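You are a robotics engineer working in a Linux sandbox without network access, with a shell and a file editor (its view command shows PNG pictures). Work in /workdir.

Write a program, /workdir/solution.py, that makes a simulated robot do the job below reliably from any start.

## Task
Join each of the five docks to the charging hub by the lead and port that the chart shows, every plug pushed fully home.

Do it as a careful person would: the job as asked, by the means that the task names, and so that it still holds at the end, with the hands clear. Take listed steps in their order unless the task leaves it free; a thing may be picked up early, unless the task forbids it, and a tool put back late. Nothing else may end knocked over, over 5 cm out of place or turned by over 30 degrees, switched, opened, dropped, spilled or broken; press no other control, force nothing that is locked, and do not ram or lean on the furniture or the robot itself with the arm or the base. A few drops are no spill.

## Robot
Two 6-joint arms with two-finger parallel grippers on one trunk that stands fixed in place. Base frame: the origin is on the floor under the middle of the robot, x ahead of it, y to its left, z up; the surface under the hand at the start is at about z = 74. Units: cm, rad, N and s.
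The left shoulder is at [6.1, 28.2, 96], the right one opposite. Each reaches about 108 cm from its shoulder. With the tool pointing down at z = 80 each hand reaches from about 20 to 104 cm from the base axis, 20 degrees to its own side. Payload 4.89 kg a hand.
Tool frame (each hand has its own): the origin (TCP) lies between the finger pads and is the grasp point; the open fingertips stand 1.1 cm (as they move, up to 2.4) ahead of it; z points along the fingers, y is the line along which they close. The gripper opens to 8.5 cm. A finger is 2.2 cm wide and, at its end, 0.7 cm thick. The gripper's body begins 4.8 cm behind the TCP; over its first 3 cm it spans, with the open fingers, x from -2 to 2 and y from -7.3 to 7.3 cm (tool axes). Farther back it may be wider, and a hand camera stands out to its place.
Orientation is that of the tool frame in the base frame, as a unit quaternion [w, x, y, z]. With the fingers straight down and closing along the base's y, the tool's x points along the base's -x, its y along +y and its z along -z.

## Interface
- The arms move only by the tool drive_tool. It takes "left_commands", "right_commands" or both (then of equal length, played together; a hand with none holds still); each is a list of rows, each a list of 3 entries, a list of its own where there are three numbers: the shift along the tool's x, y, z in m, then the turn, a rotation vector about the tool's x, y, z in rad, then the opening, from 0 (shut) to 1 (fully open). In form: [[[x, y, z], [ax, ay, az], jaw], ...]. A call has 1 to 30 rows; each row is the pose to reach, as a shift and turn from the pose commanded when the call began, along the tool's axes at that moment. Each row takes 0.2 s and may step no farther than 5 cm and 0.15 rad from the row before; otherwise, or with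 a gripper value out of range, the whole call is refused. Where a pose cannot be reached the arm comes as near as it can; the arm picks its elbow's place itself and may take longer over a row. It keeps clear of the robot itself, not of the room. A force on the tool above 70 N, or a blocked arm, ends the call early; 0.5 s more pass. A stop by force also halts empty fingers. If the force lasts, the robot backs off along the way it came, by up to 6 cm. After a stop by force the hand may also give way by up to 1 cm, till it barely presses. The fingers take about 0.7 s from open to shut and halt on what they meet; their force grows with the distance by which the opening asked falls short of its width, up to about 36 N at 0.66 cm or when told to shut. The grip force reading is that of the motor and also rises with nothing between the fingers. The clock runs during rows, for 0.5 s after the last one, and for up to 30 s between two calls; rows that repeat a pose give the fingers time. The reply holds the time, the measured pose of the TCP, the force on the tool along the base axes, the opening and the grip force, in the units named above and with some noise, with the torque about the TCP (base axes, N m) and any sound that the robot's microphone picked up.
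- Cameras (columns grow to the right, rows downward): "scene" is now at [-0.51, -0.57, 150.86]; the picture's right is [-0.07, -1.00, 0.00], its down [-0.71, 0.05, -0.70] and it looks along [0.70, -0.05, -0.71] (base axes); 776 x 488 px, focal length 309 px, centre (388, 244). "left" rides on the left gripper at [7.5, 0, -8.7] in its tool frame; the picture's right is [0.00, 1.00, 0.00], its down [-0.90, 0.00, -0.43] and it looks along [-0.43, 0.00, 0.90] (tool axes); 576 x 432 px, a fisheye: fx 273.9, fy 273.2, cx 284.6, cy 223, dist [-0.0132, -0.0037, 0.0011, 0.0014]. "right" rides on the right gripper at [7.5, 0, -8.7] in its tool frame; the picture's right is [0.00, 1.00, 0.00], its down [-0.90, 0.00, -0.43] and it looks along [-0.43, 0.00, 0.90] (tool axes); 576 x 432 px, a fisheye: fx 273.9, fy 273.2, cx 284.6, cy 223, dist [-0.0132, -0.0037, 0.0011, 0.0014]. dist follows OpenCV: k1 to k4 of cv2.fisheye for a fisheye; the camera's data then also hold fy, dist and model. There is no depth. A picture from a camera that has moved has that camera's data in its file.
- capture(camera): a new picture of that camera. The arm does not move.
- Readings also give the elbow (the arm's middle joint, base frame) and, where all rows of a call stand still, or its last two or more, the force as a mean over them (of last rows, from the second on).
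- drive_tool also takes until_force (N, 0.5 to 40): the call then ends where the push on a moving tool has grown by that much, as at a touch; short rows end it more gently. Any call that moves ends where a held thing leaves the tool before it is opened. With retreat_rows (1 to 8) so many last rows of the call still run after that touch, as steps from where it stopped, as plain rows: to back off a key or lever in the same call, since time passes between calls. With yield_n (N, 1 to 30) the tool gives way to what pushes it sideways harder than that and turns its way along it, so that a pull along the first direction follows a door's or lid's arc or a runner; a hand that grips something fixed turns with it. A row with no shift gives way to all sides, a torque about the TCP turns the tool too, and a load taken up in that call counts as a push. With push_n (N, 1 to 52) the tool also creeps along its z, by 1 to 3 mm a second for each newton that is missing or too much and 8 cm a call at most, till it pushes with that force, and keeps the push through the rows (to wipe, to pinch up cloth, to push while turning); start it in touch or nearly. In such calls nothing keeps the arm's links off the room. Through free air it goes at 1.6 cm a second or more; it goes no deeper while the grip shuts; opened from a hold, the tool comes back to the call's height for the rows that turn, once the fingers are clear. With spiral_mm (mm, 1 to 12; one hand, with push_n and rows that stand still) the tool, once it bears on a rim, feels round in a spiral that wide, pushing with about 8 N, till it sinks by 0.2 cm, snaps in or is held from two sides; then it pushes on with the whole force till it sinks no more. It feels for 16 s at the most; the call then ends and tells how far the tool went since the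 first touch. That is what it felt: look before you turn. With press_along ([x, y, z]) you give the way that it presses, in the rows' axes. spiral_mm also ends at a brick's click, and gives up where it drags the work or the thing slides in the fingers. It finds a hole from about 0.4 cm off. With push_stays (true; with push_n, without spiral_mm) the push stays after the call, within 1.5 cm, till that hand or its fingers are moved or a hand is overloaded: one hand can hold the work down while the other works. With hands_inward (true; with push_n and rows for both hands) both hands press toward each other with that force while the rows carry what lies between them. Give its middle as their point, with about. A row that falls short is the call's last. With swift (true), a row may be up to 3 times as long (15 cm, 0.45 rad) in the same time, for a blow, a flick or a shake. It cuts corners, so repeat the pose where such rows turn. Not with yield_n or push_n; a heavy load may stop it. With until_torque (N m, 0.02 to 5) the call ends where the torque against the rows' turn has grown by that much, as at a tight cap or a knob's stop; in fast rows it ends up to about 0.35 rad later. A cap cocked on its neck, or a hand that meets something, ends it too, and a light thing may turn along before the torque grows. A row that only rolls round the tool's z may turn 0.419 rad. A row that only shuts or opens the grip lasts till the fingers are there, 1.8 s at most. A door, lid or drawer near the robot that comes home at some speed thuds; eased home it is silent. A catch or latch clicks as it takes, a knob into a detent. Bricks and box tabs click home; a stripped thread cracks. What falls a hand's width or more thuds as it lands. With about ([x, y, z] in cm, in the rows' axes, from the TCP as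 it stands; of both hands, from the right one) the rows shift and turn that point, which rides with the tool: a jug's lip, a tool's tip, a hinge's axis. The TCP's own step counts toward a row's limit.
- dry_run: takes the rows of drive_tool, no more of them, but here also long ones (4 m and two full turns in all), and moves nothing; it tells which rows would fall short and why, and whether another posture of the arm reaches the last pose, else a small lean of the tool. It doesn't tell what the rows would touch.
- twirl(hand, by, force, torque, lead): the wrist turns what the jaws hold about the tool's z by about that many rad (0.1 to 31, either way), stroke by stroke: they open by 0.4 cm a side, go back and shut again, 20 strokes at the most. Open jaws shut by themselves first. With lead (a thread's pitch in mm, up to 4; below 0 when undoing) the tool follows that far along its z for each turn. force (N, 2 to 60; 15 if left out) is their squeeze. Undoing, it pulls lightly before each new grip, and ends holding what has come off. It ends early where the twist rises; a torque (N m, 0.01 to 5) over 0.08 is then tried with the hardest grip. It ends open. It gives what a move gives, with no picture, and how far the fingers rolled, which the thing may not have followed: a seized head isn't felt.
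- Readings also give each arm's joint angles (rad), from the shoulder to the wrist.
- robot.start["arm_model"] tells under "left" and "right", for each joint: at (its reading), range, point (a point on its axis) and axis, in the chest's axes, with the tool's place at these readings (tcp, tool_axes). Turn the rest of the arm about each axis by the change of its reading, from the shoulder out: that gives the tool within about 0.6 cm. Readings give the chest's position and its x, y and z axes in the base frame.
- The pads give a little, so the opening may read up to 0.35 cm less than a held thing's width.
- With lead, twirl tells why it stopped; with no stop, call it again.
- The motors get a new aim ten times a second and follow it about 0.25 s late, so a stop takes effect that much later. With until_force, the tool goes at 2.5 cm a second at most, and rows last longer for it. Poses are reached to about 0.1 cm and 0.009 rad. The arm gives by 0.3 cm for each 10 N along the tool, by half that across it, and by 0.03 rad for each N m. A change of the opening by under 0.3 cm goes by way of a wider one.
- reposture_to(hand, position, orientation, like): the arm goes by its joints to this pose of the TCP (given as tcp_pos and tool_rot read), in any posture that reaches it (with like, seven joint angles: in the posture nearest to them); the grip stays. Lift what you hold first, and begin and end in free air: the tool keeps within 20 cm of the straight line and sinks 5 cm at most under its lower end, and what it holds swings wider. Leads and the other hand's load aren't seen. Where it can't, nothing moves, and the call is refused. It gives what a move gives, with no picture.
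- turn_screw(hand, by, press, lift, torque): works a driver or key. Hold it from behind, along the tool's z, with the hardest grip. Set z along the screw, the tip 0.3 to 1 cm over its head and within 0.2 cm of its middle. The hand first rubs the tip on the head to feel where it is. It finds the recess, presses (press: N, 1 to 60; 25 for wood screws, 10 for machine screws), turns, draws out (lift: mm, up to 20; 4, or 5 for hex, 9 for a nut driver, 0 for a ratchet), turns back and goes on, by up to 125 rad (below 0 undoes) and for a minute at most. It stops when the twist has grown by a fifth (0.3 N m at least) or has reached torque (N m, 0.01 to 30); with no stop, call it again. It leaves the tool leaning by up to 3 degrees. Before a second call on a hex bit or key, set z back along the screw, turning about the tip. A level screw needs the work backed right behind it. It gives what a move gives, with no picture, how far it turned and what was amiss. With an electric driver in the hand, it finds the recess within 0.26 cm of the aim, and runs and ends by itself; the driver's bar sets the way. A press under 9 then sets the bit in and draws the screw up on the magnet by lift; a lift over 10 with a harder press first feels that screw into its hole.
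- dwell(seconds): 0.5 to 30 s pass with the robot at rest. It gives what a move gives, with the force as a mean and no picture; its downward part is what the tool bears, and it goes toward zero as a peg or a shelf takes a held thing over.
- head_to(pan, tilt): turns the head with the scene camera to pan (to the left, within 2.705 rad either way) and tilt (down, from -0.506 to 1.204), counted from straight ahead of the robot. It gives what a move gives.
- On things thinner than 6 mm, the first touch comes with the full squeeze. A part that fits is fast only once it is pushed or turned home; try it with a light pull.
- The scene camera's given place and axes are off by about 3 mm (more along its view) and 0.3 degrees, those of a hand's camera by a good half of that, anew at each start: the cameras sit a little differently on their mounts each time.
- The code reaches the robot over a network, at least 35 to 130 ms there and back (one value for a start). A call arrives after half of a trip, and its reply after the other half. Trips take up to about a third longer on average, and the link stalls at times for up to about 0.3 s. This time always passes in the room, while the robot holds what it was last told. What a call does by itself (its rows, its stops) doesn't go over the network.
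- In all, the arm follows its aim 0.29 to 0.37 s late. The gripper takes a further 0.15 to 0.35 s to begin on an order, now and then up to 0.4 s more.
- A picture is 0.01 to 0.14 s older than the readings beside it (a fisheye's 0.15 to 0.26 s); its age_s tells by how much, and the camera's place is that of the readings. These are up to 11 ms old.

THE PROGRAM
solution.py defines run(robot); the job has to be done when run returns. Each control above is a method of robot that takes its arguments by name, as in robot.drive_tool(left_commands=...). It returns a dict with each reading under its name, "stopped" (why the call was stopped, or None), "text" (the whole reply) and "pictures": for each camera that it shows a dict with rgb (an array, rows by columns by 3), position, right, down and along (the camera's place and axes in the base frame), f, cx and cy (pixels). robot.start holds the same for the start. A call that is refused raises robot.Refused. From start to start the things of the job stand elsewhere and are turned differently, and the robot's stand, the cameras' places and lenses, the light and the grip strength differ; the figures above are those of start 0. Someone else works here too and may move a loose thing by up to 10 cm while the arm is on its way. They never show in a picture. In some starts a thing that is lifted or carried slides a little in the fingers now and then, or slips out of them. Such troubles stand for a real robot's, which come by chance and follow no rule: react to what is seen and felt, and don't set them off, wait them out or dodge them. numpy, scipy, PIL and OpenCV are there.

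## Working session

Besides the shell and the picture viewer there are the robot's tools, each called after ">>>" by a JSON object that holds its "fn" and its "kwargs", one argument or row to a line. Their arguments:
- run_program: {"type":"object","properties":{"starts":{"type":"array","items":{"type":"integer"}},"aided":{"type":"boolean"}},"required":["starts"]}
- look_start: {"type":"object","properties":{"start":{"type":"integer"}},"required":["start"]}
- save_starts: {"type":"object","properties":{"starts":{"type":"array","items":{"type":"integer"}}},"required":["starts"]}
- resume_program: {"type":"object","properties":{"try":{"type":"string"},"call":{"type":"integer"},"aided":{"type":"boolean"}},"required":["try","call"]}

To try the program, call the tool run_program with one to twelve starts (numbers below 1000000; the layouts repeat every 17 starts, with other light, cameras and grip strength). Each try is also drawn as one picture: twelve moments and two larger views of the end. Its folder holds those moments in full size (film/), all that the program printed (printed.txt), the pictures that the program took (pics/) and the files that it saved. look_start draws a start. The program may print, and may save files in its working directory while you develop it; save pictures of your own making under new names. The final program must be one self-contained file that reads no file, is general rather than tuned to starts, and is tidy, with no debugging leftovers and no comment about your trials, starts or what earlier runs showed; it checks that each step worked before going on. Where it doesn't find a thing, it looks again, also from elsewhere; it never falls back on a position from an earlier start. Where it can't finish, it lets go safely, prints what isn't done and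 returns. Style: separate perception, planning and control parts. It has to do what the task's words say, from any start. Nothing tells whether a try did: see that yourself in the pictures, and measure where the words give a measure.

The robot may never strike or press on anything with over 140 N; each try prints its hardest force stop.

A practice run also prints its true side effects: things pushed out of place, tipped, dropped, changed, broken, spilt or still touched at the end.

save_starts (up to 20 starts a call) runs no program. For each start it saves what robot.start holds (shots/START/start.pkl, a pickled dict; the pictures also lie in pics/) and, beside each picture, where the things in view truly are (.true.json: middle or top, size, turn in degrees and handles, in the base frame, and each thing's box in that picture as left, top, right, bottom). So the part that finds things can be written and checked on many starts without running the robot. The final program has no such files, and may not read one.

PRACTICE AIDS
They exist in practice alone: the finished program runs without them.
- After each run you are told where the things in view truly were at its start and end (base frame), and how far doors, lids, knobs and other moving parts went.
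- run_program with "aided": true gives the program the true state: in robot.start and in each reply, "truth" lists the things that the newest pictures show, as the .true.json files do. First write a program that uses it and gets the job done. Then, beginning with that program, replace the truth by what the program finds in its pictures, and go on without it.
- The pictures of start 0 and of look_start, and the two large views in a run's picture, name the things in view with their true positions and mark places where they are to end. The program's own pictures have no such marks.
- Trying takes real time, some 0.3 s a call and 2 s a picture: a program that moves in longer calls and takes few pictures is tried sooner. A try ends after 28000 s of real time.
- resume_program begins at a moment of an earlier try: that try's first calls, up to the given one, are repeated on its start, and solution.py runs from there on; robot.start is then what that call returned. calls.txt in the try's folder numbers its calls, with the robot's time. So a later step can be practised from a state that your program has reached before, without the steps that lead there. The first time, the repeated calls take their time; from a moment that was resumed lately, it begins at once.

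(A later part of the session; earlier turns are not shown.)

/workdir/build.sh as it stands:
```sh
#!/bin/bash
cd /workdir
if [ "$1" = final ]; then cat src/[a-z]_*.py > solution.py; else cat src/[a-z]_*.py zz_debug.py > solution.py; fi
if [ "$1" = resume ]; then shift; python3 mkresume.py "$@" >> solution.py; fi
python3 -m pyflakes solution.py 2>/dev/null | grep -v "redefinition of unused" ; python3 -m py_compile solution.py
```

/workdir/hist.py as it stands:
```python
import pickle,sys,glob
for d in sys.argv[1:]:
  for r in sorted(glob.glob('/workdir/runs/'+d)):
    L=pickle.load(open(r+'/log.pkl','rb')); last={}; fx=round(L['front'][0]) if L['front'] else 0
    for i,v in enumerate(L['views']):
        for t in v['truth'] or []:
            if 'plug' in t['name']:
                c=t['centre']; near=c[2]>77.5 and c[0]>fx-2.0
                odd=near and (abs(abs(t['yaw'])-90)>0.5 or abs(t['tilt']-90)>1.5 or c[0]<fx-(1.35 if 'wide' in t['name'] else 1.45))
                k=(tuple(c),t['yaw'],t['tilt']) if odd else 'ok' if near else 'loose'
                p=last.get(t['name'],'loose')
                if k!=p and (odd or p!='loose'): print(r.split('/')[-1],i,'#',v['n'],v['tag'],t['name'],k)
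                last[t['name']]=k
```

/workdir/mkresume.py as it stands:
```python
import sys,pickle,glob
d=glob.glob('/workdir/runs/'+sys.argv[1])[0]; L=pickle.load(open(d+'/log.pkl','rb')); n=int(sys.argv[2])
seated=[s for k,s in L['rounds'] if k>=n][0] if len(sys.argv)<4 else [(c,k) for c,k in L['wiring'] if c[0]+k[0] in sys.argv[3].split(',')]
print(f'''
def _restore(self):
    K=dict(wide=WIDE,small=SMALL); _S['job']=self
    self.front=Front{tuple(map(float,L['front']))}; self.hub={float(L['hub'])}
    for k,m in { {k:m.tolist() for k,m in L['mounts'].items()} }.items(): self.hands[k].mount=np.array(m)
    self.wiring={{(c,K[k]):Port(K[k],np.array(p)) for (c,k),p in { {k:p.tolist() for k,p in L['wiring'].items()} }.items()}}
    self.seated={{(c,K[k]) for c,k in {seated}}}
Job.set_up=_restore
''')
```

>>> {"fn": "run_program", "kwargs": {
  "starts": [13,26,12,24,31,27,28,33,25,40],
  "aided": true
}}

```text
start 13: the program ran to its end; ended at 782 s after 500 calls; force stops 0; side effects: none; picture: runs/015_start13/film.png
truly, at the start (base frame, cm): yellow lead middle [60.2, 29.9, 74.2]; yellow wide plug middle [72.3, 32.1, 74.4], turned -101.0 degrees; yellow small plug middle [71.3, 24.1, 74.4], turned -99.0 degrees; blue lead middle [51.6, 39.4, 74.3]; blue wide plug middle [64.7, 40.4, 74.4], turned -105.0 degrees; blue small plug middle [60.8, 30.9, 74.5], turned -110.0 degrees; white lead middle [53.0, -1.6, 74.3]; white wide plug middle [59.9, 9.0, 74.5], turned -52.0 degrees; white small plug middle [64.7, 2.3, 74.4], turned -53.0 degrees; red lead middle [62.6, 8.0, 74.2]; red wide plug middle [73.9, 13.4, 74.4], turned -83.0 degrees; red small plug middle [74.8, 5.5, 74.4], turned -83.0 degrees; green lead middle [60.3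, -28.6, 74.2]; green wide plug middle [69.2, -19.8, 74.4], turned -64.0 degrees; green small plug middle [72.6, -27.1, 74.4], turned -64.0 degrees; charging chart middle [99.8, 8.7, 92.9], turned -95.0 degrees
truly, at the end (base frame, cm): yellow lead middle [70.8, 30.7, 76.2]; yellow wide plug middle [78.7, 18.6, 78.0], turned -90.0 degrees; yellow small plug middle [78.6, 43.0, 78.0], turned -90.0 degrees; blue lead middle [68.4, 28.1, 76.2]; blue wide plug middle [78.7, 22.2, 78.0], turned -90.0 degrees; blue small plug middle [78.6, 32.5, 78.0], turned -90.0 degrees; white lead middle [67.8, 6.3, 76.1]; white wide plug middle [78.7, 15.0, 78.0], turned -90.0 degrees; white small plug middle [78.6, -2.5, 78.0], turned -90.0 degrees; red lead middle [67.9, -2.2, 75.8]; red wide plug middle [78.7, 7.8, 78.0], turned -89.0 degrees; red small plug middle [78.6, -12.5, 78.0], turned -90.0 degrees; green lead middle [71.4, -5.5, 77.0]; green wide plug middle [78.7, 11.4, 78.0], turned -90.0 degrees; green small plug middle [78.6, -22.5, 78.0], turned -90.0 degrees
seated 10 calls 500 t 781.6 cpu 51

start 26: the program ran to its end; ended at 781 s after 528 calls; force stops 0; side effects: none; picture: runs/015_start26/film.png
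truly, at the start (base frame, cm): yellow lead middle [55.8, 17.1, 74.2]; yellow wide plug middle [67.4, 21.8, 74.4], turned -87.0 degrees; yellow small plug middle [67.7, 13.8, 74.4], turned -87.0 degrees; blue lead middle [47.6, 30.7, 74.2]; blue wide plug middle [59.7, 33.8, 74.4], turned -95.0 degrees; blue small plug middle [59.0, 25.8, 74.4], turned -95.0 degrees; white lead middle [49.3, -2.3, 74.2]; white wide plug middle [61.2, -1.5, 74.4], turned -103.0 degrees; white small plug middle [60.1, -9.0, 74.4], turned -103.0 degrees; red lead middle [54.9, -1.8, 74.3]; red wide plug middle [66.4, 3.2, 74.4], turned -85.0 degrees; red small plug middle [67.0, -4.8, 74.4], turned -85.0 degrees; green lead middle [58.3, -27.2, 74.2]; green wide plug middle [70.6, -24.8, 74.4], turned -98.0 degrees; green small plug middle [69.4, -32.7, 74.4], turned -98.0 degrees; charging chart middle [95.0, 0.2, 92.9], turned -89.0 degrees
truly, at the end (base frame, cm): yellow lead middle [66.0, 20.6, 76.5]; yellow wide plug middle [73.7, 8.6, 78.0], turned -90.0 degrees; yellow small plug middle [73.6, 33.0, 78.0], turned -90.0 degrees; blue lead middle [63.4, 17.4, 76.0]; blue wide plug middle [73.7, 12.2, 78.0], turned -90.0 degrees; blue small plug middle [73.6, 22.5, 78.0], turned -90.0 degrees; white lead middle [62.8, -3.4, 75.9]; white wide plug middle [73.7, 5.0, 78.0], turned -90.0 degrees; white small plug middle [73.6, -12.5, 78.0], turned -90.0 degrees; red lead middle [62.9, -12.3, 76.0]; red wide plug middle [73.7, -2.2, 78.0], turned -90.0 degrees; red small plug middle [73.6, -22.4, 78.0], turned -90.0 degrees; green lead middle [66.4, -15.5, 77.0]; green wide plug middle [73.7, 1.5, 78.0], turned -90.0 degrees; green small plug middle [73.6, -32.4, 78.0], turned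 -90.0 degrees
seated 10 calls 528 t 780.7 cpu 47

start 12: the program ran to its end; ended at 729 s after 437 calls; force stops 0; side effects: none; picture: runs/015_start12/film.png
truly, at the start (base frame, cm): yellow lead middle [63.2, 12.3, 74.3]; yellow wide plug middle [75.5, 14.2, 74.4], turned -99.0 degrees; yellow small plug middle [74.1, 6.5, 74.4], turned -101.0 degrees; blue lead middle [65.0, 21.1, 74.3]; blue wide plug middle [76.9, 26.8, 74.4], turned -80.0 degrees; blue small plug middle [76.1, 19.6, 74.4], turned -73.0 degrees; white lead middle [60.6, -15.1, 74.2]; white wide plug middle [73.0, -16.0, 74.4], turned -113.0 degrees; white small plug middle [69.8, -23.4, 74.4], turned -113.0 degrees; red lead middle [67.2, -9.1, 74.2]; red wide plug middle [77.3, -5.8, 74.4], turned -72.0 degrees; red small plug middle [79.7, -13.4, 74.4], turned -72.0 degrees; green lead middle [67.6, -40.8, 74.2]; green wide plug middle [76.8, -32.4, 74.4], turned -66.0 degrees; green small plug middle [79.9, -39.8, 74.4], turned -66.0 degrees
truly, at the end (base frame, cm): yellow lead middle [76.4, 15.5, 76.3]; yellow wide plug middle [83.7, 3.6, 78.0], turned -90.0 degrees; yellow small plug middle [83.6, 28.0, 78.0], turned -90.0 degrees; blue lead middle [74.1, 9.6, 76.1]; blue wide plug middle [83.7, 7.2, 78.0], turned -90.0 degrees; blue small plug middle [83.6, 17.5, 78.0], turned -90.0 degrees; white lead middle [72.6, -8.8, 75.9]; white wide plug middle [83.7, 0.0, 78.0], turned -90.0 degrees; white small plug middle [83.6, -17.5, 78.0], turned -90.0 degrees; red lead middle [73.3, -15.5, 76.1]; red wide plug middle [83.7, -7.2, 78.0], turned -90.0 degrees; red small plug middle [83.6, -27.5, 78.0], turned -90.0 degrees; green lead middle [76.4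, -20.5, 77.1]; green wide plug middle [83.7, -3.6, 78.0], turned -90.0 degrees; green small plug middle [83.6, -37.5, 78.0], turned -90.0 degrees
seated 10 calls 437 t 728.5 cpu 41

start 24: the program ran to its end; ended at 684 s after 426 calls; force stops 0; side effects: none; picture: runs/015_start24/film.png
truly, at the start (base frame, cm): yellow lead middle [57.8, 17.9, 74.2]; yellow wide plug middle [70.3, 18.8, 74.4], turned -104.0 degrees; yellow small plug middle [68.2, 11.1, 74.4], turned -104.0 degrees; blue lead middle [52.3, 30.6, 74.2]; blue wide plug middle [64.5, 33.4, 74.4], turned -96.0 degrees; blue small plug middle [63.6, 25.5, 74.4], turned -96.0 degrees; white lead middle [51.4, -6.3, 74.2]; white wide plug middle [62.2, -0.1, 74.4], turned -79.0 degrees; white small plug middle [63.7, -8.0, 74.4], turned -79.0 degrees; red lead middle [63.4, 3.3, 74.4]; red wide plug middle [75.8, 3.9, 74.4], turned -107.0 degrees; red small plug middle [73.3, -3.7, 74.4], turned -107.0 degrees; green lead middle [49.3, -17.3, 74.2]; green wide plug middle [61.8, -16.3, 74.4], turned -104.0 degrees; green small plug middle [59.7, -24.0, 74.4], turned -104.0 degrees
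truly, at the end (base frame, cm): yellow lead middle [68.8, 20.3, 76.2]; yellow wide plug middle [78.7, 8.6, 78.0], turned 90.0 degrees; yellow small plug middle [78.6, 33.0, 78.0], turned -90.0 degrees; blue lead middle [68.4, 16.9, 76.2]; blue wide plug middle [78.7, 12.2, 78.0], turned -90.0 degrees; blue small plug middle [78.6, 22.5, 78.0], turned -90.0 degrees; white lead middle [68.0, -2.6, 76.0]; white wide plug middle [78.7, 5.0, 78.0], turned -90.0 degrees; white small plug middle [78.6, -12.5, 78.0], turned -90.0 degrees; red lead middle [67.9, -12.7, 75.9]; red wide plug middle [78.7, -2.2, 78.0], turned -90.0 degrees; red small plug middle [78.6, -22.5, 78.0], turned -90.0 degrees; green lead middle [71.4, -15.5, 77.2]; green wide plug middle [78.7, 1.4, 78.0], turned -90.0 degrees; green small plug middle [78.6, -32.5, 78.0], turned -90.0 degrees
seated 10 calls 426 t 684.0 cpu 39

start 31: the program ran to its end; ended at 681 s after 439 calls; force stops 0; side effects: none; picture: runs/015_start31/film.png
truly, at the start (base frame, cm): yellow lead middle [60.4, 13.0, 74.2]; yellow wide plug middle [70.3, 20.6, 74.4], turned -71.0 degrees; yellow small plug middle [72.8, 13.0, 74.4], turned -71.0 degrees; blue lead middle [58.1, 28.0, 74.2]; blue wide plug middle [68.6, 34.7, 74.4], turned -76.0 degrees; blue small plug middle [70.4, 26.8, 74.4], turned -76.0 degrees; white lead middle [55.7, -6.7, 74.3]; white wide plug middle [67.1, -1.3, 74.4], turned -86.0 degrees; white small plug middle [67.8, -9.4, 74.4], turned -82.0 degrees; red lead middle [61.5, 0.5, 74.2]; red wide plug middle [73.0, 5.2, 74.4], turned -85.0 degrees; red small plug middle [73.5, -2.8, 74.4], turned -85.0 degrees; green lead middle [61.7, -34.5, 74.2]; green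 wide plug middle [71.8, -27.2, 74.4], turned -73.0 degrees; green small plug middle [74.0, -34.8, 74.4], turned -73.0 degrees
truly, at the end (base frame, cm): yellow lead middle [71.2, 20.7, 76.3]; yellow wide plug middle [78.7, 8.6, 78.0], turned -90.0 degrees; yellow small plug middle [78.6, 33.0, 78.0], turned -90.0 degrees; blue lead middle [68.5, 16.5, 76.1]; blue wide plug middle [78.7, 12.2, 78.0], turned -90.0 degrees; blue small plug middle [78.6, 22.5, 78.0], turned -90.0 degrees; white lead middle [68.1, -6.1, 75.9]; white wide plug middle [78.7, 5.0, 78.0], turned -90.0 degrees; white small plug middle [78.6, -12.5, 78.0], turned -90.0 degrees; red lead middle [68.3, -10.5, 76.1]; red wide plug middle [78.7, -2.2, 78.0], turned -90.0 degrees; red small plug middle [78.6, -22.5, 78.0], turned -90.0 degrees; green lead middle [71.4, -15.5, 77.1]; green wide plug middle [78.7, 1.4, 78.0], turned -90.0 degrees; green small plug middle [78.6, -32.5, 78.0], turned -90.0 degrees
seated 10 calls 439 t 681.2 cpu 36

start 27: the program ran to its end; ended at 827 s after 522 calls; force stops 0; side effects: none; picture: runs/015_start27/film.png
truly, at the start (base frame, cm): yellow lead middle [58.3, 18.5, 74.2]; yellow wide plug middle [69.3, 24.5, 74.4], turned -80.0 degrees; yellow small plug middle [70.5, 16.6, 74.4], turned -80.0 degrees; blue lead middle [58.5, 31.5, 74.2]; blue wide plug middle [68.0, 39.6, 74.4], turned -68.0 degrees; blue small plug middle [70.8, 32.1, 74.4], turned -68.0 degrees; white lead middle [63.9, 1.3, 74.2]; white wide plug middle [75.6, 5.6, 74.4], turned -89.0 degrees; white small plug middle [75.7, -2.4, 74.4], turned -89.0 degrees; red lead middle [57.1, 4.2, 74.3]; red wide plug middle [69.4, 6.9, 74.4], turned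 -96.0 degrees; red small plug middle [68.1, -1.0, 74.4], turned -96.0 degrees; green lead middle [48.7, -19.7, 74.2]; green wide plug middle [61.2, -19.4, 74.4], turned -107.0 degrees; green small plug middle [58.7, -27.0, 74.4], turned -107.0 degrees
truly, at the end (base frame, cm): yellow lead middle [69.2, 25.6, 77.3]; yellow wide plug middle [78.7, 13.6, 78.0], turned -90.0 degrees; yellow small plug middle [78.6, 38.0, 78.0], turned -90.0 degrees; blue lead middle [67.6, 23.5, 76.9]; blue wide plug middle [78.7, 17.2, 78.0], turned -90.0 degrees; blue small plug middle [78.6, 27.5, 78.0], turned 90.0 degrees; white lead middle [67.6, 1.2, 75.9]; white wide plug middle [78.7, 10.0, 78.0], turned -90.0 degrees; white small plug middle [78.6, -7.5, 78.0], turned -90.0 degrees; red lead middle [68.0, -7.8, 76.0]; red wide plug middle [78.7, 2.8, 78.0], turned -90.0 degrees; red small plug middle [78.6, -17.5, 78.0], turned -90.0 degrees; green lead middle [71.4, -10.5, 77.1]; green wide plug middle [78.7, 6.4, 78.0], turned -90.0 degrees; green small plug middle [78.6, -27.5, 78.0], turned -90.0 degrees
seated 10 calls 522 t 826.4 cpu 46

start 28: the program ran to its end; ended at 733 s after 445 calls; force stops 0; side effects: none; picture: runs/015_start28/film.png
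truly, at the start (base frame, cm): yellow lead middle [50.6, 13.6, 74.3]; yellow wide plug middle [63.3, 17.7, 74.4], turned -86.0 degrees; yellow small plug middle [61.5, 10.0, 74.4], turned -87.0 degrees; blue lead middle [58.0, 31.2, 74.2]; blue wide plug middle [70.0, 34.8, 74.4], turned -92.0 degrees; blue small plug middle [69.5, 26.8, 74.4], turned -92.0 degrees; white lead middle [51.8, -17.6, 74.2]; white wide plug middle [61.8, -10.1, 74.4], turned -72.0 degrees; white small plug middle [64.2, -17.7, 74.4], turned -72.0 degrees; red lead middle [57.6, 10.5, 74.2]; red wide plug middle [70.5, 12.0, 74.4], turned -101.0 degrees; red small plug middle [67.8, 4.2, 74.4], turned -98.0 degrees; green lead middle [52.0, -30.6, 74.2]; green wide plug middle [64.0, -27.0, 74.4], turned -92.0 degrees; green small plug middle [63.6, -34.9, 74.4], turned -92.0 degrees; charging chart middle [96.6, 10.2, 92.9], turned -83.0 degrees
truly, at the end (base frame, cm): yellow lead middle [68.3, 16.9, 77.5]; yellow wide plug middle [73.7, 8.6, 78.0], turned -90.0 degrees; yellow small plug middle [73.6, 33.0, 78.0], turned -89.0 degrees; blue lead middle [63.4, 17.5, 76.1]; blue wide plug middle [73.7, 12.2, 78.0], turned -90.0 degrees; blue small plug middle [73.6, 22.5, 78.0], turned -90.0 degrees; white lead middle [62.6, -3.5, 75.9]; white wide plug middle [73.7, 5.0, 78.0], turned -90.0 degrees; white small plug middle [73.6, -12.5, 78.0], turned -90.0 degrees; red lead middle [63.1, -12.8, 75.9]; red wide plug middle [73.7, -2.2, 78.0], turned -90.0 degrees; red small plug middle [73.6, -22.5, 78.0], turned -90.0 degrees; green lead middle [66.4, -15.5, 77.1]; green wide plug middle [73.7, 1.4, 78.0], turned -90.0 degrees; green small plug middle [73.6, -32.5, 78.0],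 turned -90.0 degrees
seated 10 calls 445 t 733.4 cpu 43

start 33: the program ran to its end; ended at 636 s after 390 calls; force stops 0; side effects: none; picture: runs/015_start33/film.png
truly, at the start (base frame, cm): yellow lead middle [54.3, 20.6, 74.4]; yellow wide plug middle [66.7, 22.1, 74.4], turned -100.0 degrees; yellow small plug middle [65.0, 14.3, 74.4], turned -99.0 degrees; blue lead middle [53.1, 27.8, 74.2]; blue wide plug middle [62.0, 36.5, 74.4], turned -64.0 degrees; blue small plug middle [65.5, 29.3, 74.4], turned -65.0 degrees; white lead middle [51.4, -2.1, 74.3]; white wide plug middle [62.1, 4.6, 74.4], turned -79.0 degrees; white small plug middle [63.6, -3.2, 74.4], turned -79.0 degrees; red lead middle [59.6, -1.9, 74.2]; red wide plug middle [69.8, 5.6, 74.4], turned -73.0 degrees; red small plug middle [72.0, -2.1, 74.4], turned -73.0 degrees; green lead middle [52.6, -30.7, 74.2]; green wide plug middle [63.5, -24.5, 74.4], turned -79.0 degrees; green small plug middle [64.9, -32.4, 74.4], turned -79.0 degrees; charging chart middle [98.0, 13.7, 92.9], turned -91.0 degrees
truly, at the end (base frame, cm): yellow lead middle [65.9, 25.0, 76.7]; yellow wide plug middle [73.7, 13.6, 77.9], turned -90.0 degrees; yellow small plug middle [73.6, 38.0, 78.0], turned -90.0 degrees; blue lead middle [63.7, 24.1, 76.0]; blue wide plug middle [73.7, 17.2, 78.0], turned -90.0 degrees; blue small plug middle [73.6, 27.5, 78.0], turned -90.0 degrees; white lead middle [62.6, 1.3, 76.0]; white wide plug middle [73.7, 10.0, 78.0], turned -90.0 degrees; white small plug middle [73.6, -7.5, 78.0], turned -90.0 degrees; red lead middle [62.9, -7.5, 75.9]; red wide plug middle [73.7, 2.8, 78.0], turned -90.0 degrees; red small plug middle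 [73.6, -17.5, 78.0], turned -90.0 degrees; green lead middle [66.3, -10.5, 77.1]; green wide plug middle [73.7, 6.4, 78.0], turned -90.0 degrees; green small plug middle [73.6, -27.5, 78.0], turned -90.0 degrees
seated 10 calls 390 t 635.8 cpu 36

start 25: the program ran to its end; ended at 847 s after 505 calls; force stops 0; side effects: none; picture: runs/015_start25/film.png
truly, at the start (base frame, cm): yellow lead middle [60.9, 3.5, 74.2]; yellow wide plug middle [73.3, 4.7, 74.4], turned -103.0 degrees; yellow small plug middle [71.4, -3.0, 74.4], turned -103.0 degrees; blue lead middle [59.7, 20.2, 74.2]; blue wide plug middle [72.1, 18.6, 74.4], turned -116.0 degrees; blue small plug middle [68.5, 11.4, 74.4], turned -116.0 degrees; white lead middle [62.0, -16.9, 74.2]; white wide plug middle [74.5, -16.6, 74.4], turned -107.0 degrees; white small plug middle [72.0, -24.2, 74.4], turned -107.0 degrees; red lead middle [67.3, -1.4, 74.3]; red wide plug middle [79.8, 3.3, 74.4], turned -104.0 degrees; red small plug middle [77.7, -4.4, 74.4], turned -104.0 degrees; green lead middle [62.2, -30.5, 74.2]; green wide plug middle [74.7, -30.6, 74.4], turned -109.0 degrees; green small plug middle [72.0, -38.1, 74.4], turned -109.0 degrees
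truly, at the end (base frame, cm): yellow lead middle [74.4, 15.6, 77.4]; yellow wide plug middle [83.7, 3.6, 78.0], turned -90.0 degrees; yellow small plug middle [83.6, 28.0, 78.0], turned -90.0 degrees; blue lead middle [73.4, 12.9, 76.0]; blue wide plug middle [83.7, 7.2, 78.0], turned -90.0 degrees; blue small plug middle [83.6, 17.5, 78.0], turned -90.0 degrees; white lead middle [72.7, -8.3, 76.0]; white wide plug middle [83.7, 0.1, 78.0], turned -90.0 degrees; white small plug middle [83.6, -17.4, 78.0], turned -90.0 degrees; red lead middle [73.3, -18.9, 75.8]; red wide plug middle [83.7, -7.1, 78.0], turned -90.0 degrees; red small plug middle [83.6, -27.4, 78.0], turned -90.0 degrees; green lead middle [76.4, -20.5, 76.9]; green wide plug middle [83.7, -3.6, 78.0], turned -90.0 degrees; green small plug middle [83.6, -37.4, 78.0], turned -90.0 degrees
seated 10 calls 505 t 847.0 cpu 53

start 40: the program ran to its end; ended at 661 s after 408 calls; force stops 0; side effects: none; picture: runs/015_start40/film.png
truly, at the start (base frame, cm): yellow lead middle [54.1, 17.5, 74.3]; yellow wide plug middle [65.1, 26.4, 74.4], turned -63.0 degrees; yellow small plug middle [64.5, 17.7, 74.5], turned -60.0 degrees; blue lead middle [61.2, 42.8, 74.2]; blue wide plug middle [73.5, 40.8, 74.4], turned -118.0 degrees; blue small plug middle [69.7, 33.8, 74.4], turned -118.0 degrees; white lead middle [53.2, -4.3, 74.2]; white wide plug middle [64.5, 1.2, 74.4], turned -83.0 degrees; white small plug middle [65.4, -6.8, 74.4], turned -83.0 degrees; red lead middle [62.0, 9.7, 74.2]; red wide plug middle [74.2, 11.3, 74.4], turned -101.0 degrees; red small plug middle [72.9, 3.5, 74.4], turned -102.0 degrees; green lead middle [54.5, -21.9, 74.2]; green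 wide plug middle [65.4, -15.8, 74.4], turned -79.0 degrees; green small plug middle [66.8, -23.6, 74.4], turned -79.0 degrees
truly, at the end (base frame, cm): yellow lead middle [75.1, 27.3, 77.8]; yellow wide plug middle [78.7, 18.6, 78.0], turned -90.0 degrees; yellow small plug middle [78.6, 43.0, 78.0], turned -90.0 degrees; blue lead middle [68.5, 28.1, 76.1]; blue wide plug middle [78.7, 22.2, 78.0], turned -90.0 degrees; blue small plug middle [78.6, 32.5, 78.0], turned -90.0 degrees; white lead middle [67.6, 6.0, 75.9]; white wide plug middle [78.7, 15.0, 78.0], turned -90.0 degrees; white small plug middle [78.6, -2.5, 78.0], turned -90.0 degrees; red lead middle [67.9, -2.2, 75.9]; red wide plug middle [78.7, 7.8, 78.0], turned -90.0 degrees; red small plug middle [78.6, -12.5, 78.0], turned -90.0 degrees; green lead middle [71.4, -5.5, 77.1]; green wide plug middle [78.7, 11.4, 78.0], turned -90.0 degrees; green small plug middle [78.6, -22.5, 78.0], turned -90.0 degrees
seated 10 calls 408 t 660.9 cpu 36
```

```bash
cd /workdir; ./lg.sh '015_*'; python3 hist.py '015_*' | awk '{k=$1" "$6" "$7; a[k]=$0} END{for(k in a) print a[k]}' | sort; cp -r src src_015b 2>/dev/null; ./build.sh final; python3 -m pyflakes solution.py; awk 'length>120' solution.py | wc -l; wc -l solution.py
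```

```text
== 015_start12 seated 10 calls 437 t 728.5 cpu 41 
  #25 L13 rw? r:rs snap  ww~ww ws rs gs gw ys
  #288 L81 bw? draw92 draw12 DRAG l:bw  yw bw bs CHECKED
== 015_start13 seated 10 calls 500 t 781.6 cpu 51  rs
  #62 L22 rw? l:rw miss SPIRALsnap OVER-0.14 AGAIN  ws~ys yw gs gw bs~bw bs~bs ws ww~ww CHECKED
== 015_start24 seated 10 calls 426 t 684.0 cpu 39  ws rs rw ww~ww ys yw bs bw gw~gw gs CHECKED
== 015_start25 seated 10 calls 505 t 847.0 cpu 53  rs
  #57 L22 rw? r:rw miss SPIRALmiss SPIRALmiss SPIRALmiss Setback('the red plug did not go into its port')  rw yw bs~bs bw ys ww~ ws~gs gw ws ww CHECKED
== 015_start26 seated 10 calls 528 t 780.7 cpu 47  yw bs ys bw ws rs
  #228 L67 rw? draw28 draw28 ww? draw33 draw32 DRAG r:rw 
  #278 L81 rw? draw39 draw39 ww? draw21 DRAG r:ww  gs gw~gw rw ww~ww CHECKED
== 015_start27 seated 10 calls 522 t 826.4 cpu 46  ws rs rw~THUD#113  ww rw ys bw
  #250 L72 yw? trap8.0 draw30 trap8.0 draw35 bs? draw8 DRAG l:bs  yw~ yw~bs
  #373 L102 yw? trap14.0 plug25 trap14.0 draw25 DRAG l:yw  gs gw yw CHECKED
== 015_start28 seated 10 calls 445 t 733.4 cpu 43  rw rs~rs bw bs
  #183 L54 yw? l:ys snap 
  #216 L63 yw? trap4.5 draw25 DRAG l:yw  yw ww~ww ws gs gw CHECKED
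== 015_start31 seated 10 calls 439 t 681.2 cpu 36  ws rs rw ww gs gw ys
  #266 L76 bw? trap8.0 plug25 trap8.0 draw11 DRAG l:bw  yw bs~bw bs CHECKED
== 015_start33 seated 10 calls 390 t 635.8 cpu 36  bs bw ys
  #121 L40 yw? trap3.0 draw21 DRAG l:yw  rs yw ww ws rw gs gw CHECKED
== 015_start40 seated 10 calls 408 t 660.9 cpu 36  bw bs ys yw~yw rw ww ws rs gs gw
  CHECK OVER-0.16 AGAIN OVER-0.14 AGAIN
015_start13 121 # 477 is_home red wide plug ((78.7, 7.8, 78.0), -89.0, 89)
015_start13 97 # 373 plug_in yellow wide plug ((78.7, 18.6, 78.0), -90.0, 92)
015_start24 36 # 115 plug_in red small plug ok
015_start28 66 # 240 work yellow small plug ((73.6, 33.0, 78.0), -89.0, 90)
015_start33 60 # 205 is_home yellow wide plug ((73.7, 13.6, 77.9), -90.0, 93)
6
1684 solution.py
python3.13: No module named pyflakes
```

```bash
cd /workdir && ls && wc -l src/* solution.py && cat build.sh && cat lg.sh && ls -d */ | head -50
```

```text
__pycache__
build.sh
collect1.py
dev.py
ed.py
exp_head.py
hist.py
lg.sh
lib.py
mkresume.py
mm.py
mont.py
pics
reg.py
runs
sh.py
shots
solution.py
src
src_011
src_015
src_015b
start0
sv.py
t1.py
t10.py
t2.py
t3.py
t4.py
t5.py
t6.py
t7.py
t8.py
t9.py
v
zz_debug.py
   199 src/a_geom.py
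   190 src/b_station.py
   120 src/c_chart.py
   371 src/d_leads.py
   300 src/e_plan.py
   100 src/f_control.py
   404 src/g_job.py
  1684 solution.py
  3368 total
#!/bin/bash
cd /workdir
if [ "$1" = final ]; then cat src/[a-z]_*.py > solution.py; else cat src/[a-z]_*.py zz_debug.py > solution.py; fi
if [ "$1" = resume ]; then shift; python3 mkresume.py "$@" >> solution.py; fi
python3 -m pyflakes solution.py 2>/dev/null | grep -v "redefinition of unused" ; python3 -m py_compile solution.py
#!/bin/bash
# compact event list of runs
for d in "$@"; do for r in /workdir/runs/$d; do python3 - $r <<'P'
import sys,re,glob
import numpy as np
out=[];look=-1;n=0;hold=None;fresh=True
for l in open(sys.argv[1]+'/log.txt'):
    l=l.strip()
    if l=='PUSHTEST': break
    m=re.match(r'#(\d+)',l)
    if m: n=m.group(1)
    k=re.search(r'look(\d+)',l)
    if k: look=k.group(1)
    m=re.search(r'< take Hold\(\w+ \w+ \[(.*?)\] l(\S+)\)',l)
    if m: hold=np.array(m.group(1).split(),float); first=None
    m=re.search(r'tilt (\d+) local \[(.*)\]',l)
    if m and hold is not None:
        v=np.array(m.group(2).split(),float)
        if first is None: first=v
        elif np.abs(v-first).max()>0.3 or abs(int(m.group(1))-90)>4: out.append(f'SLID{np.round(v-first,2)}t{m.group(1)}@{look}')
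    if l.startswith('SURVEY'): out.append(f'\n  #{n} L{int(look)+1}')
    elif l.startswith('> study'): m=re.search(r'Plug\((\w)\w+ (\w)',l); out.append(m.group(1)+m.group(2)+'?')
    elif l.startswith('< best_step'): m=re.search(r'Step\((\w+) \S+ c(\d+)',l); out.append('' if m.group(2)=='0' else m.group(1)[:4]+m.group(2))
    elif l.startswith('> carry_out'): m=re.search(r'Step\((\w+) (\S+)',l); out.append(dict(plug_in='',draw_out='DRAG ',tip_over='TIP ')[m.group(1)]+m.group(2))
    elif l.startswith('< trapped_length') and float(l.split()[-1])>0: out.append('trap'+l.split()[-1][:-1])
    elif l.startswith('> push_again'): out.append('AGAIN')
    elif l.startswith('> check_all'): out.append('\n  CHECK')
    elif l.startswith('< seat_skew') and abs(float(l.split()[-1]))>0.045: out.append('SKEW'+l.split()[-1])
    elif l.startswith('< seat_overhang') and abs(float(l.split()[-1]))>0.115: out.append('OVER'+l.split()[-1])
    elif l.startswith('< seat_gap') and float(l.split()[-1])>0.3: out.append('GAP'+l.split()[-1])
    elif l.startswith('< is_home False'): out.append('-')
    elif l.startswith(('!! study','!! plug_in','!! draw_out','!! tip_over')): out.append(l.split(None,2)[2])
    elif l.startswith(('!! work','!! finish')): out.append(l)
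    if '[20 5 ' in l: out.append('SPIRALsnap' if 'snap' in l else 'SPIRALmiss')
    if '[18]' in l: out.append('snap' if 'snap' in l else 'miss')
    if 'heard' in l and 'snap' not in l: out.append(re.search(r'heard: (\w+)',l).group(1).upper()+f'#{n}')
s=' '.join(x for x in out if x)
s=re.sub(r'\n  #\d+ L\d+ (\w\w)\? \w:\1 snap (?=\n)',r' \1',s)
s=re.sub(r'\n  #\d+ L\d+ (\w\w)\? (?:trap\S+ )?draw(\d|1\d) DRAG \w:\1 *',r' \1~',s)
s=re.sub(r'\n  CHECK *$',' CHECKED',s)
print('==',sys.argv[1].split('/')[-1],open(sys.argv[1]+'/printed.txt').read().strip().split('\n')[-1][:80],s)
P
done; done
__pycache__/
pics/
runs/
shots/
src/
src_011/
src_015/
src_015b/
start0/
v/
```

```bash
cd /workdir && cat src/f_control.py
```

```text
# ---------------------------------------------------------------------------
# Control: the hands
# ---------------------------------------------------------------------------

class Setback(Exception):
    """A step did not work out."""


class Snag(Setback):
    """A step did not work out because something was in the way."""


class Hand:
    """One arm with its gripper and camera. Every move starts from the measured pose."""

    def __init__(self, robot, side):
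        self.robot, self.side = robot, side
        self.jaw = 1.0
        self.mount = np.zeros(6)
        self.sounds = []
        self.note(robot.start)

    def note(self, reply):
        def reading(name):
            return reply.get(f"{self.side}_{name}")

        tool = Rotation.from_quat(np.roll(reading("tool_rot"), -1)).as_matrix()
        self.pose = Pose.of(reading("tcp_pos"), tool)
        self.force = np.array(reading("force") if reading("mean force") is None else reading("mean force"), float)
        self.opening = reading("gripper_width")
        self.stopped = reply.get("stopped")
        self.sounds += [line for line in reply.get("text", "").splitlines() if line.startswith("heard")]

    def heard(self, sound, since=0):
        return any(sound in line for line in self.sounds[since:])

    def row(self, pose):
        tool = self.pose.tool
        shift = tool.T @ (pose.tcp - self.pose.tcp) / 100
        return [shift.tolist(), Rotation.from_matrix(tool.T @ pose.tool).as_rotvec().tolist(), self.jaw]

    def row_count(self, pose, step):
        by_shift = np.linalg.norm(pose.tcp - self.pose.tcp) / step
        by_turn = np.abs(pose.angles - self.pose.angles).sum() / 0.14
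        return int(np.clip(np.ceil(max(by_shift, by_turn)), 1, 26))

    def rows(self, pose, count, rest):
        rows = [self.row(self.pose.toward(pose, k / count)) for k in range(1, count + 1)]
        return rows + rows[-1:] * rest

    def drive(self, rows, **options):
        self.note(self.robot.drive_tool(**{f"{self.side}_commands": rows}, **options))
        return not self.stopped

    def reaches(self, pose):
        text = self.robot.dry_run(**{f"{self.side}_commands": [self.row(pose)]})["text"]
        return "fall short" not in text

    def is_at(self, pose, tolerance):
        return np.abs(pose.tcp - self.pose.tcp).max() < tolerance

    def move(self, pose, step=4.0, rest=0, **options):
        """Goes straight to a pose; tells whether it got there without a stop."""
        return self.drive(self.rows(pose, self.row_count(pose, step), rest), **options)

    def shift(self, shift, step=4.0, rest=0, **options):
        return self.move(self.pose.shifted(shift), step, rest, **options)

    def settle(self, pose, tolerance, tries=4, **options):
        """Goes to a pose nearby and corrects the small error that friction leaves; tells if nothing stopped it."""
        for _ in range(tries):
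            if self.is_at(pose, tolerance) and np.abs(pose.angles - self.pose.angles).max() < 0.015:
                break
            if not self.move(pose, step=0.5, rest=1, **options):
                return False
        return True

    def feel_in(self, way):
        """Presses the held thing this way and feels round in a spiral till it sinks into a hole."""
        self.drive(self.rows(self.pose, 1, 1), push_n=20, spiral_mm=5, press_along=(self.pose.tool.T @ way).tolist())

    def grip(self, opening, rest=2, **options):
        self.jaw = float(np.clip(opening / FULL_OPENING, 0.0, 1.0))
        self.drive(self.rows(self.pose, 1, rest), **options)

    def look(self):
        picture = self.robot.capture(camera=self.side)["pictures"][self.side]
        return View(picture, self.side, self.pose, self.opening, self.mount)


def move_together(robot, moves):
    """Takes each hand in the list of (hand, pose) straight to its pose, and lets it come to rest."""
    count = max(hand.row_count(pose, 4.0) for hand, pose in moves)
    reply = robot.drive_tool(**{f"{hand.side}_commands": hand.rows(pose, count, 4) for hand, pose in moves})
    for hand, _ in moves:
        hand.note(reply)
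    if reply["stopped"]:
        raise Setback(f"a move was stopped: {reply['stopped']}")
```

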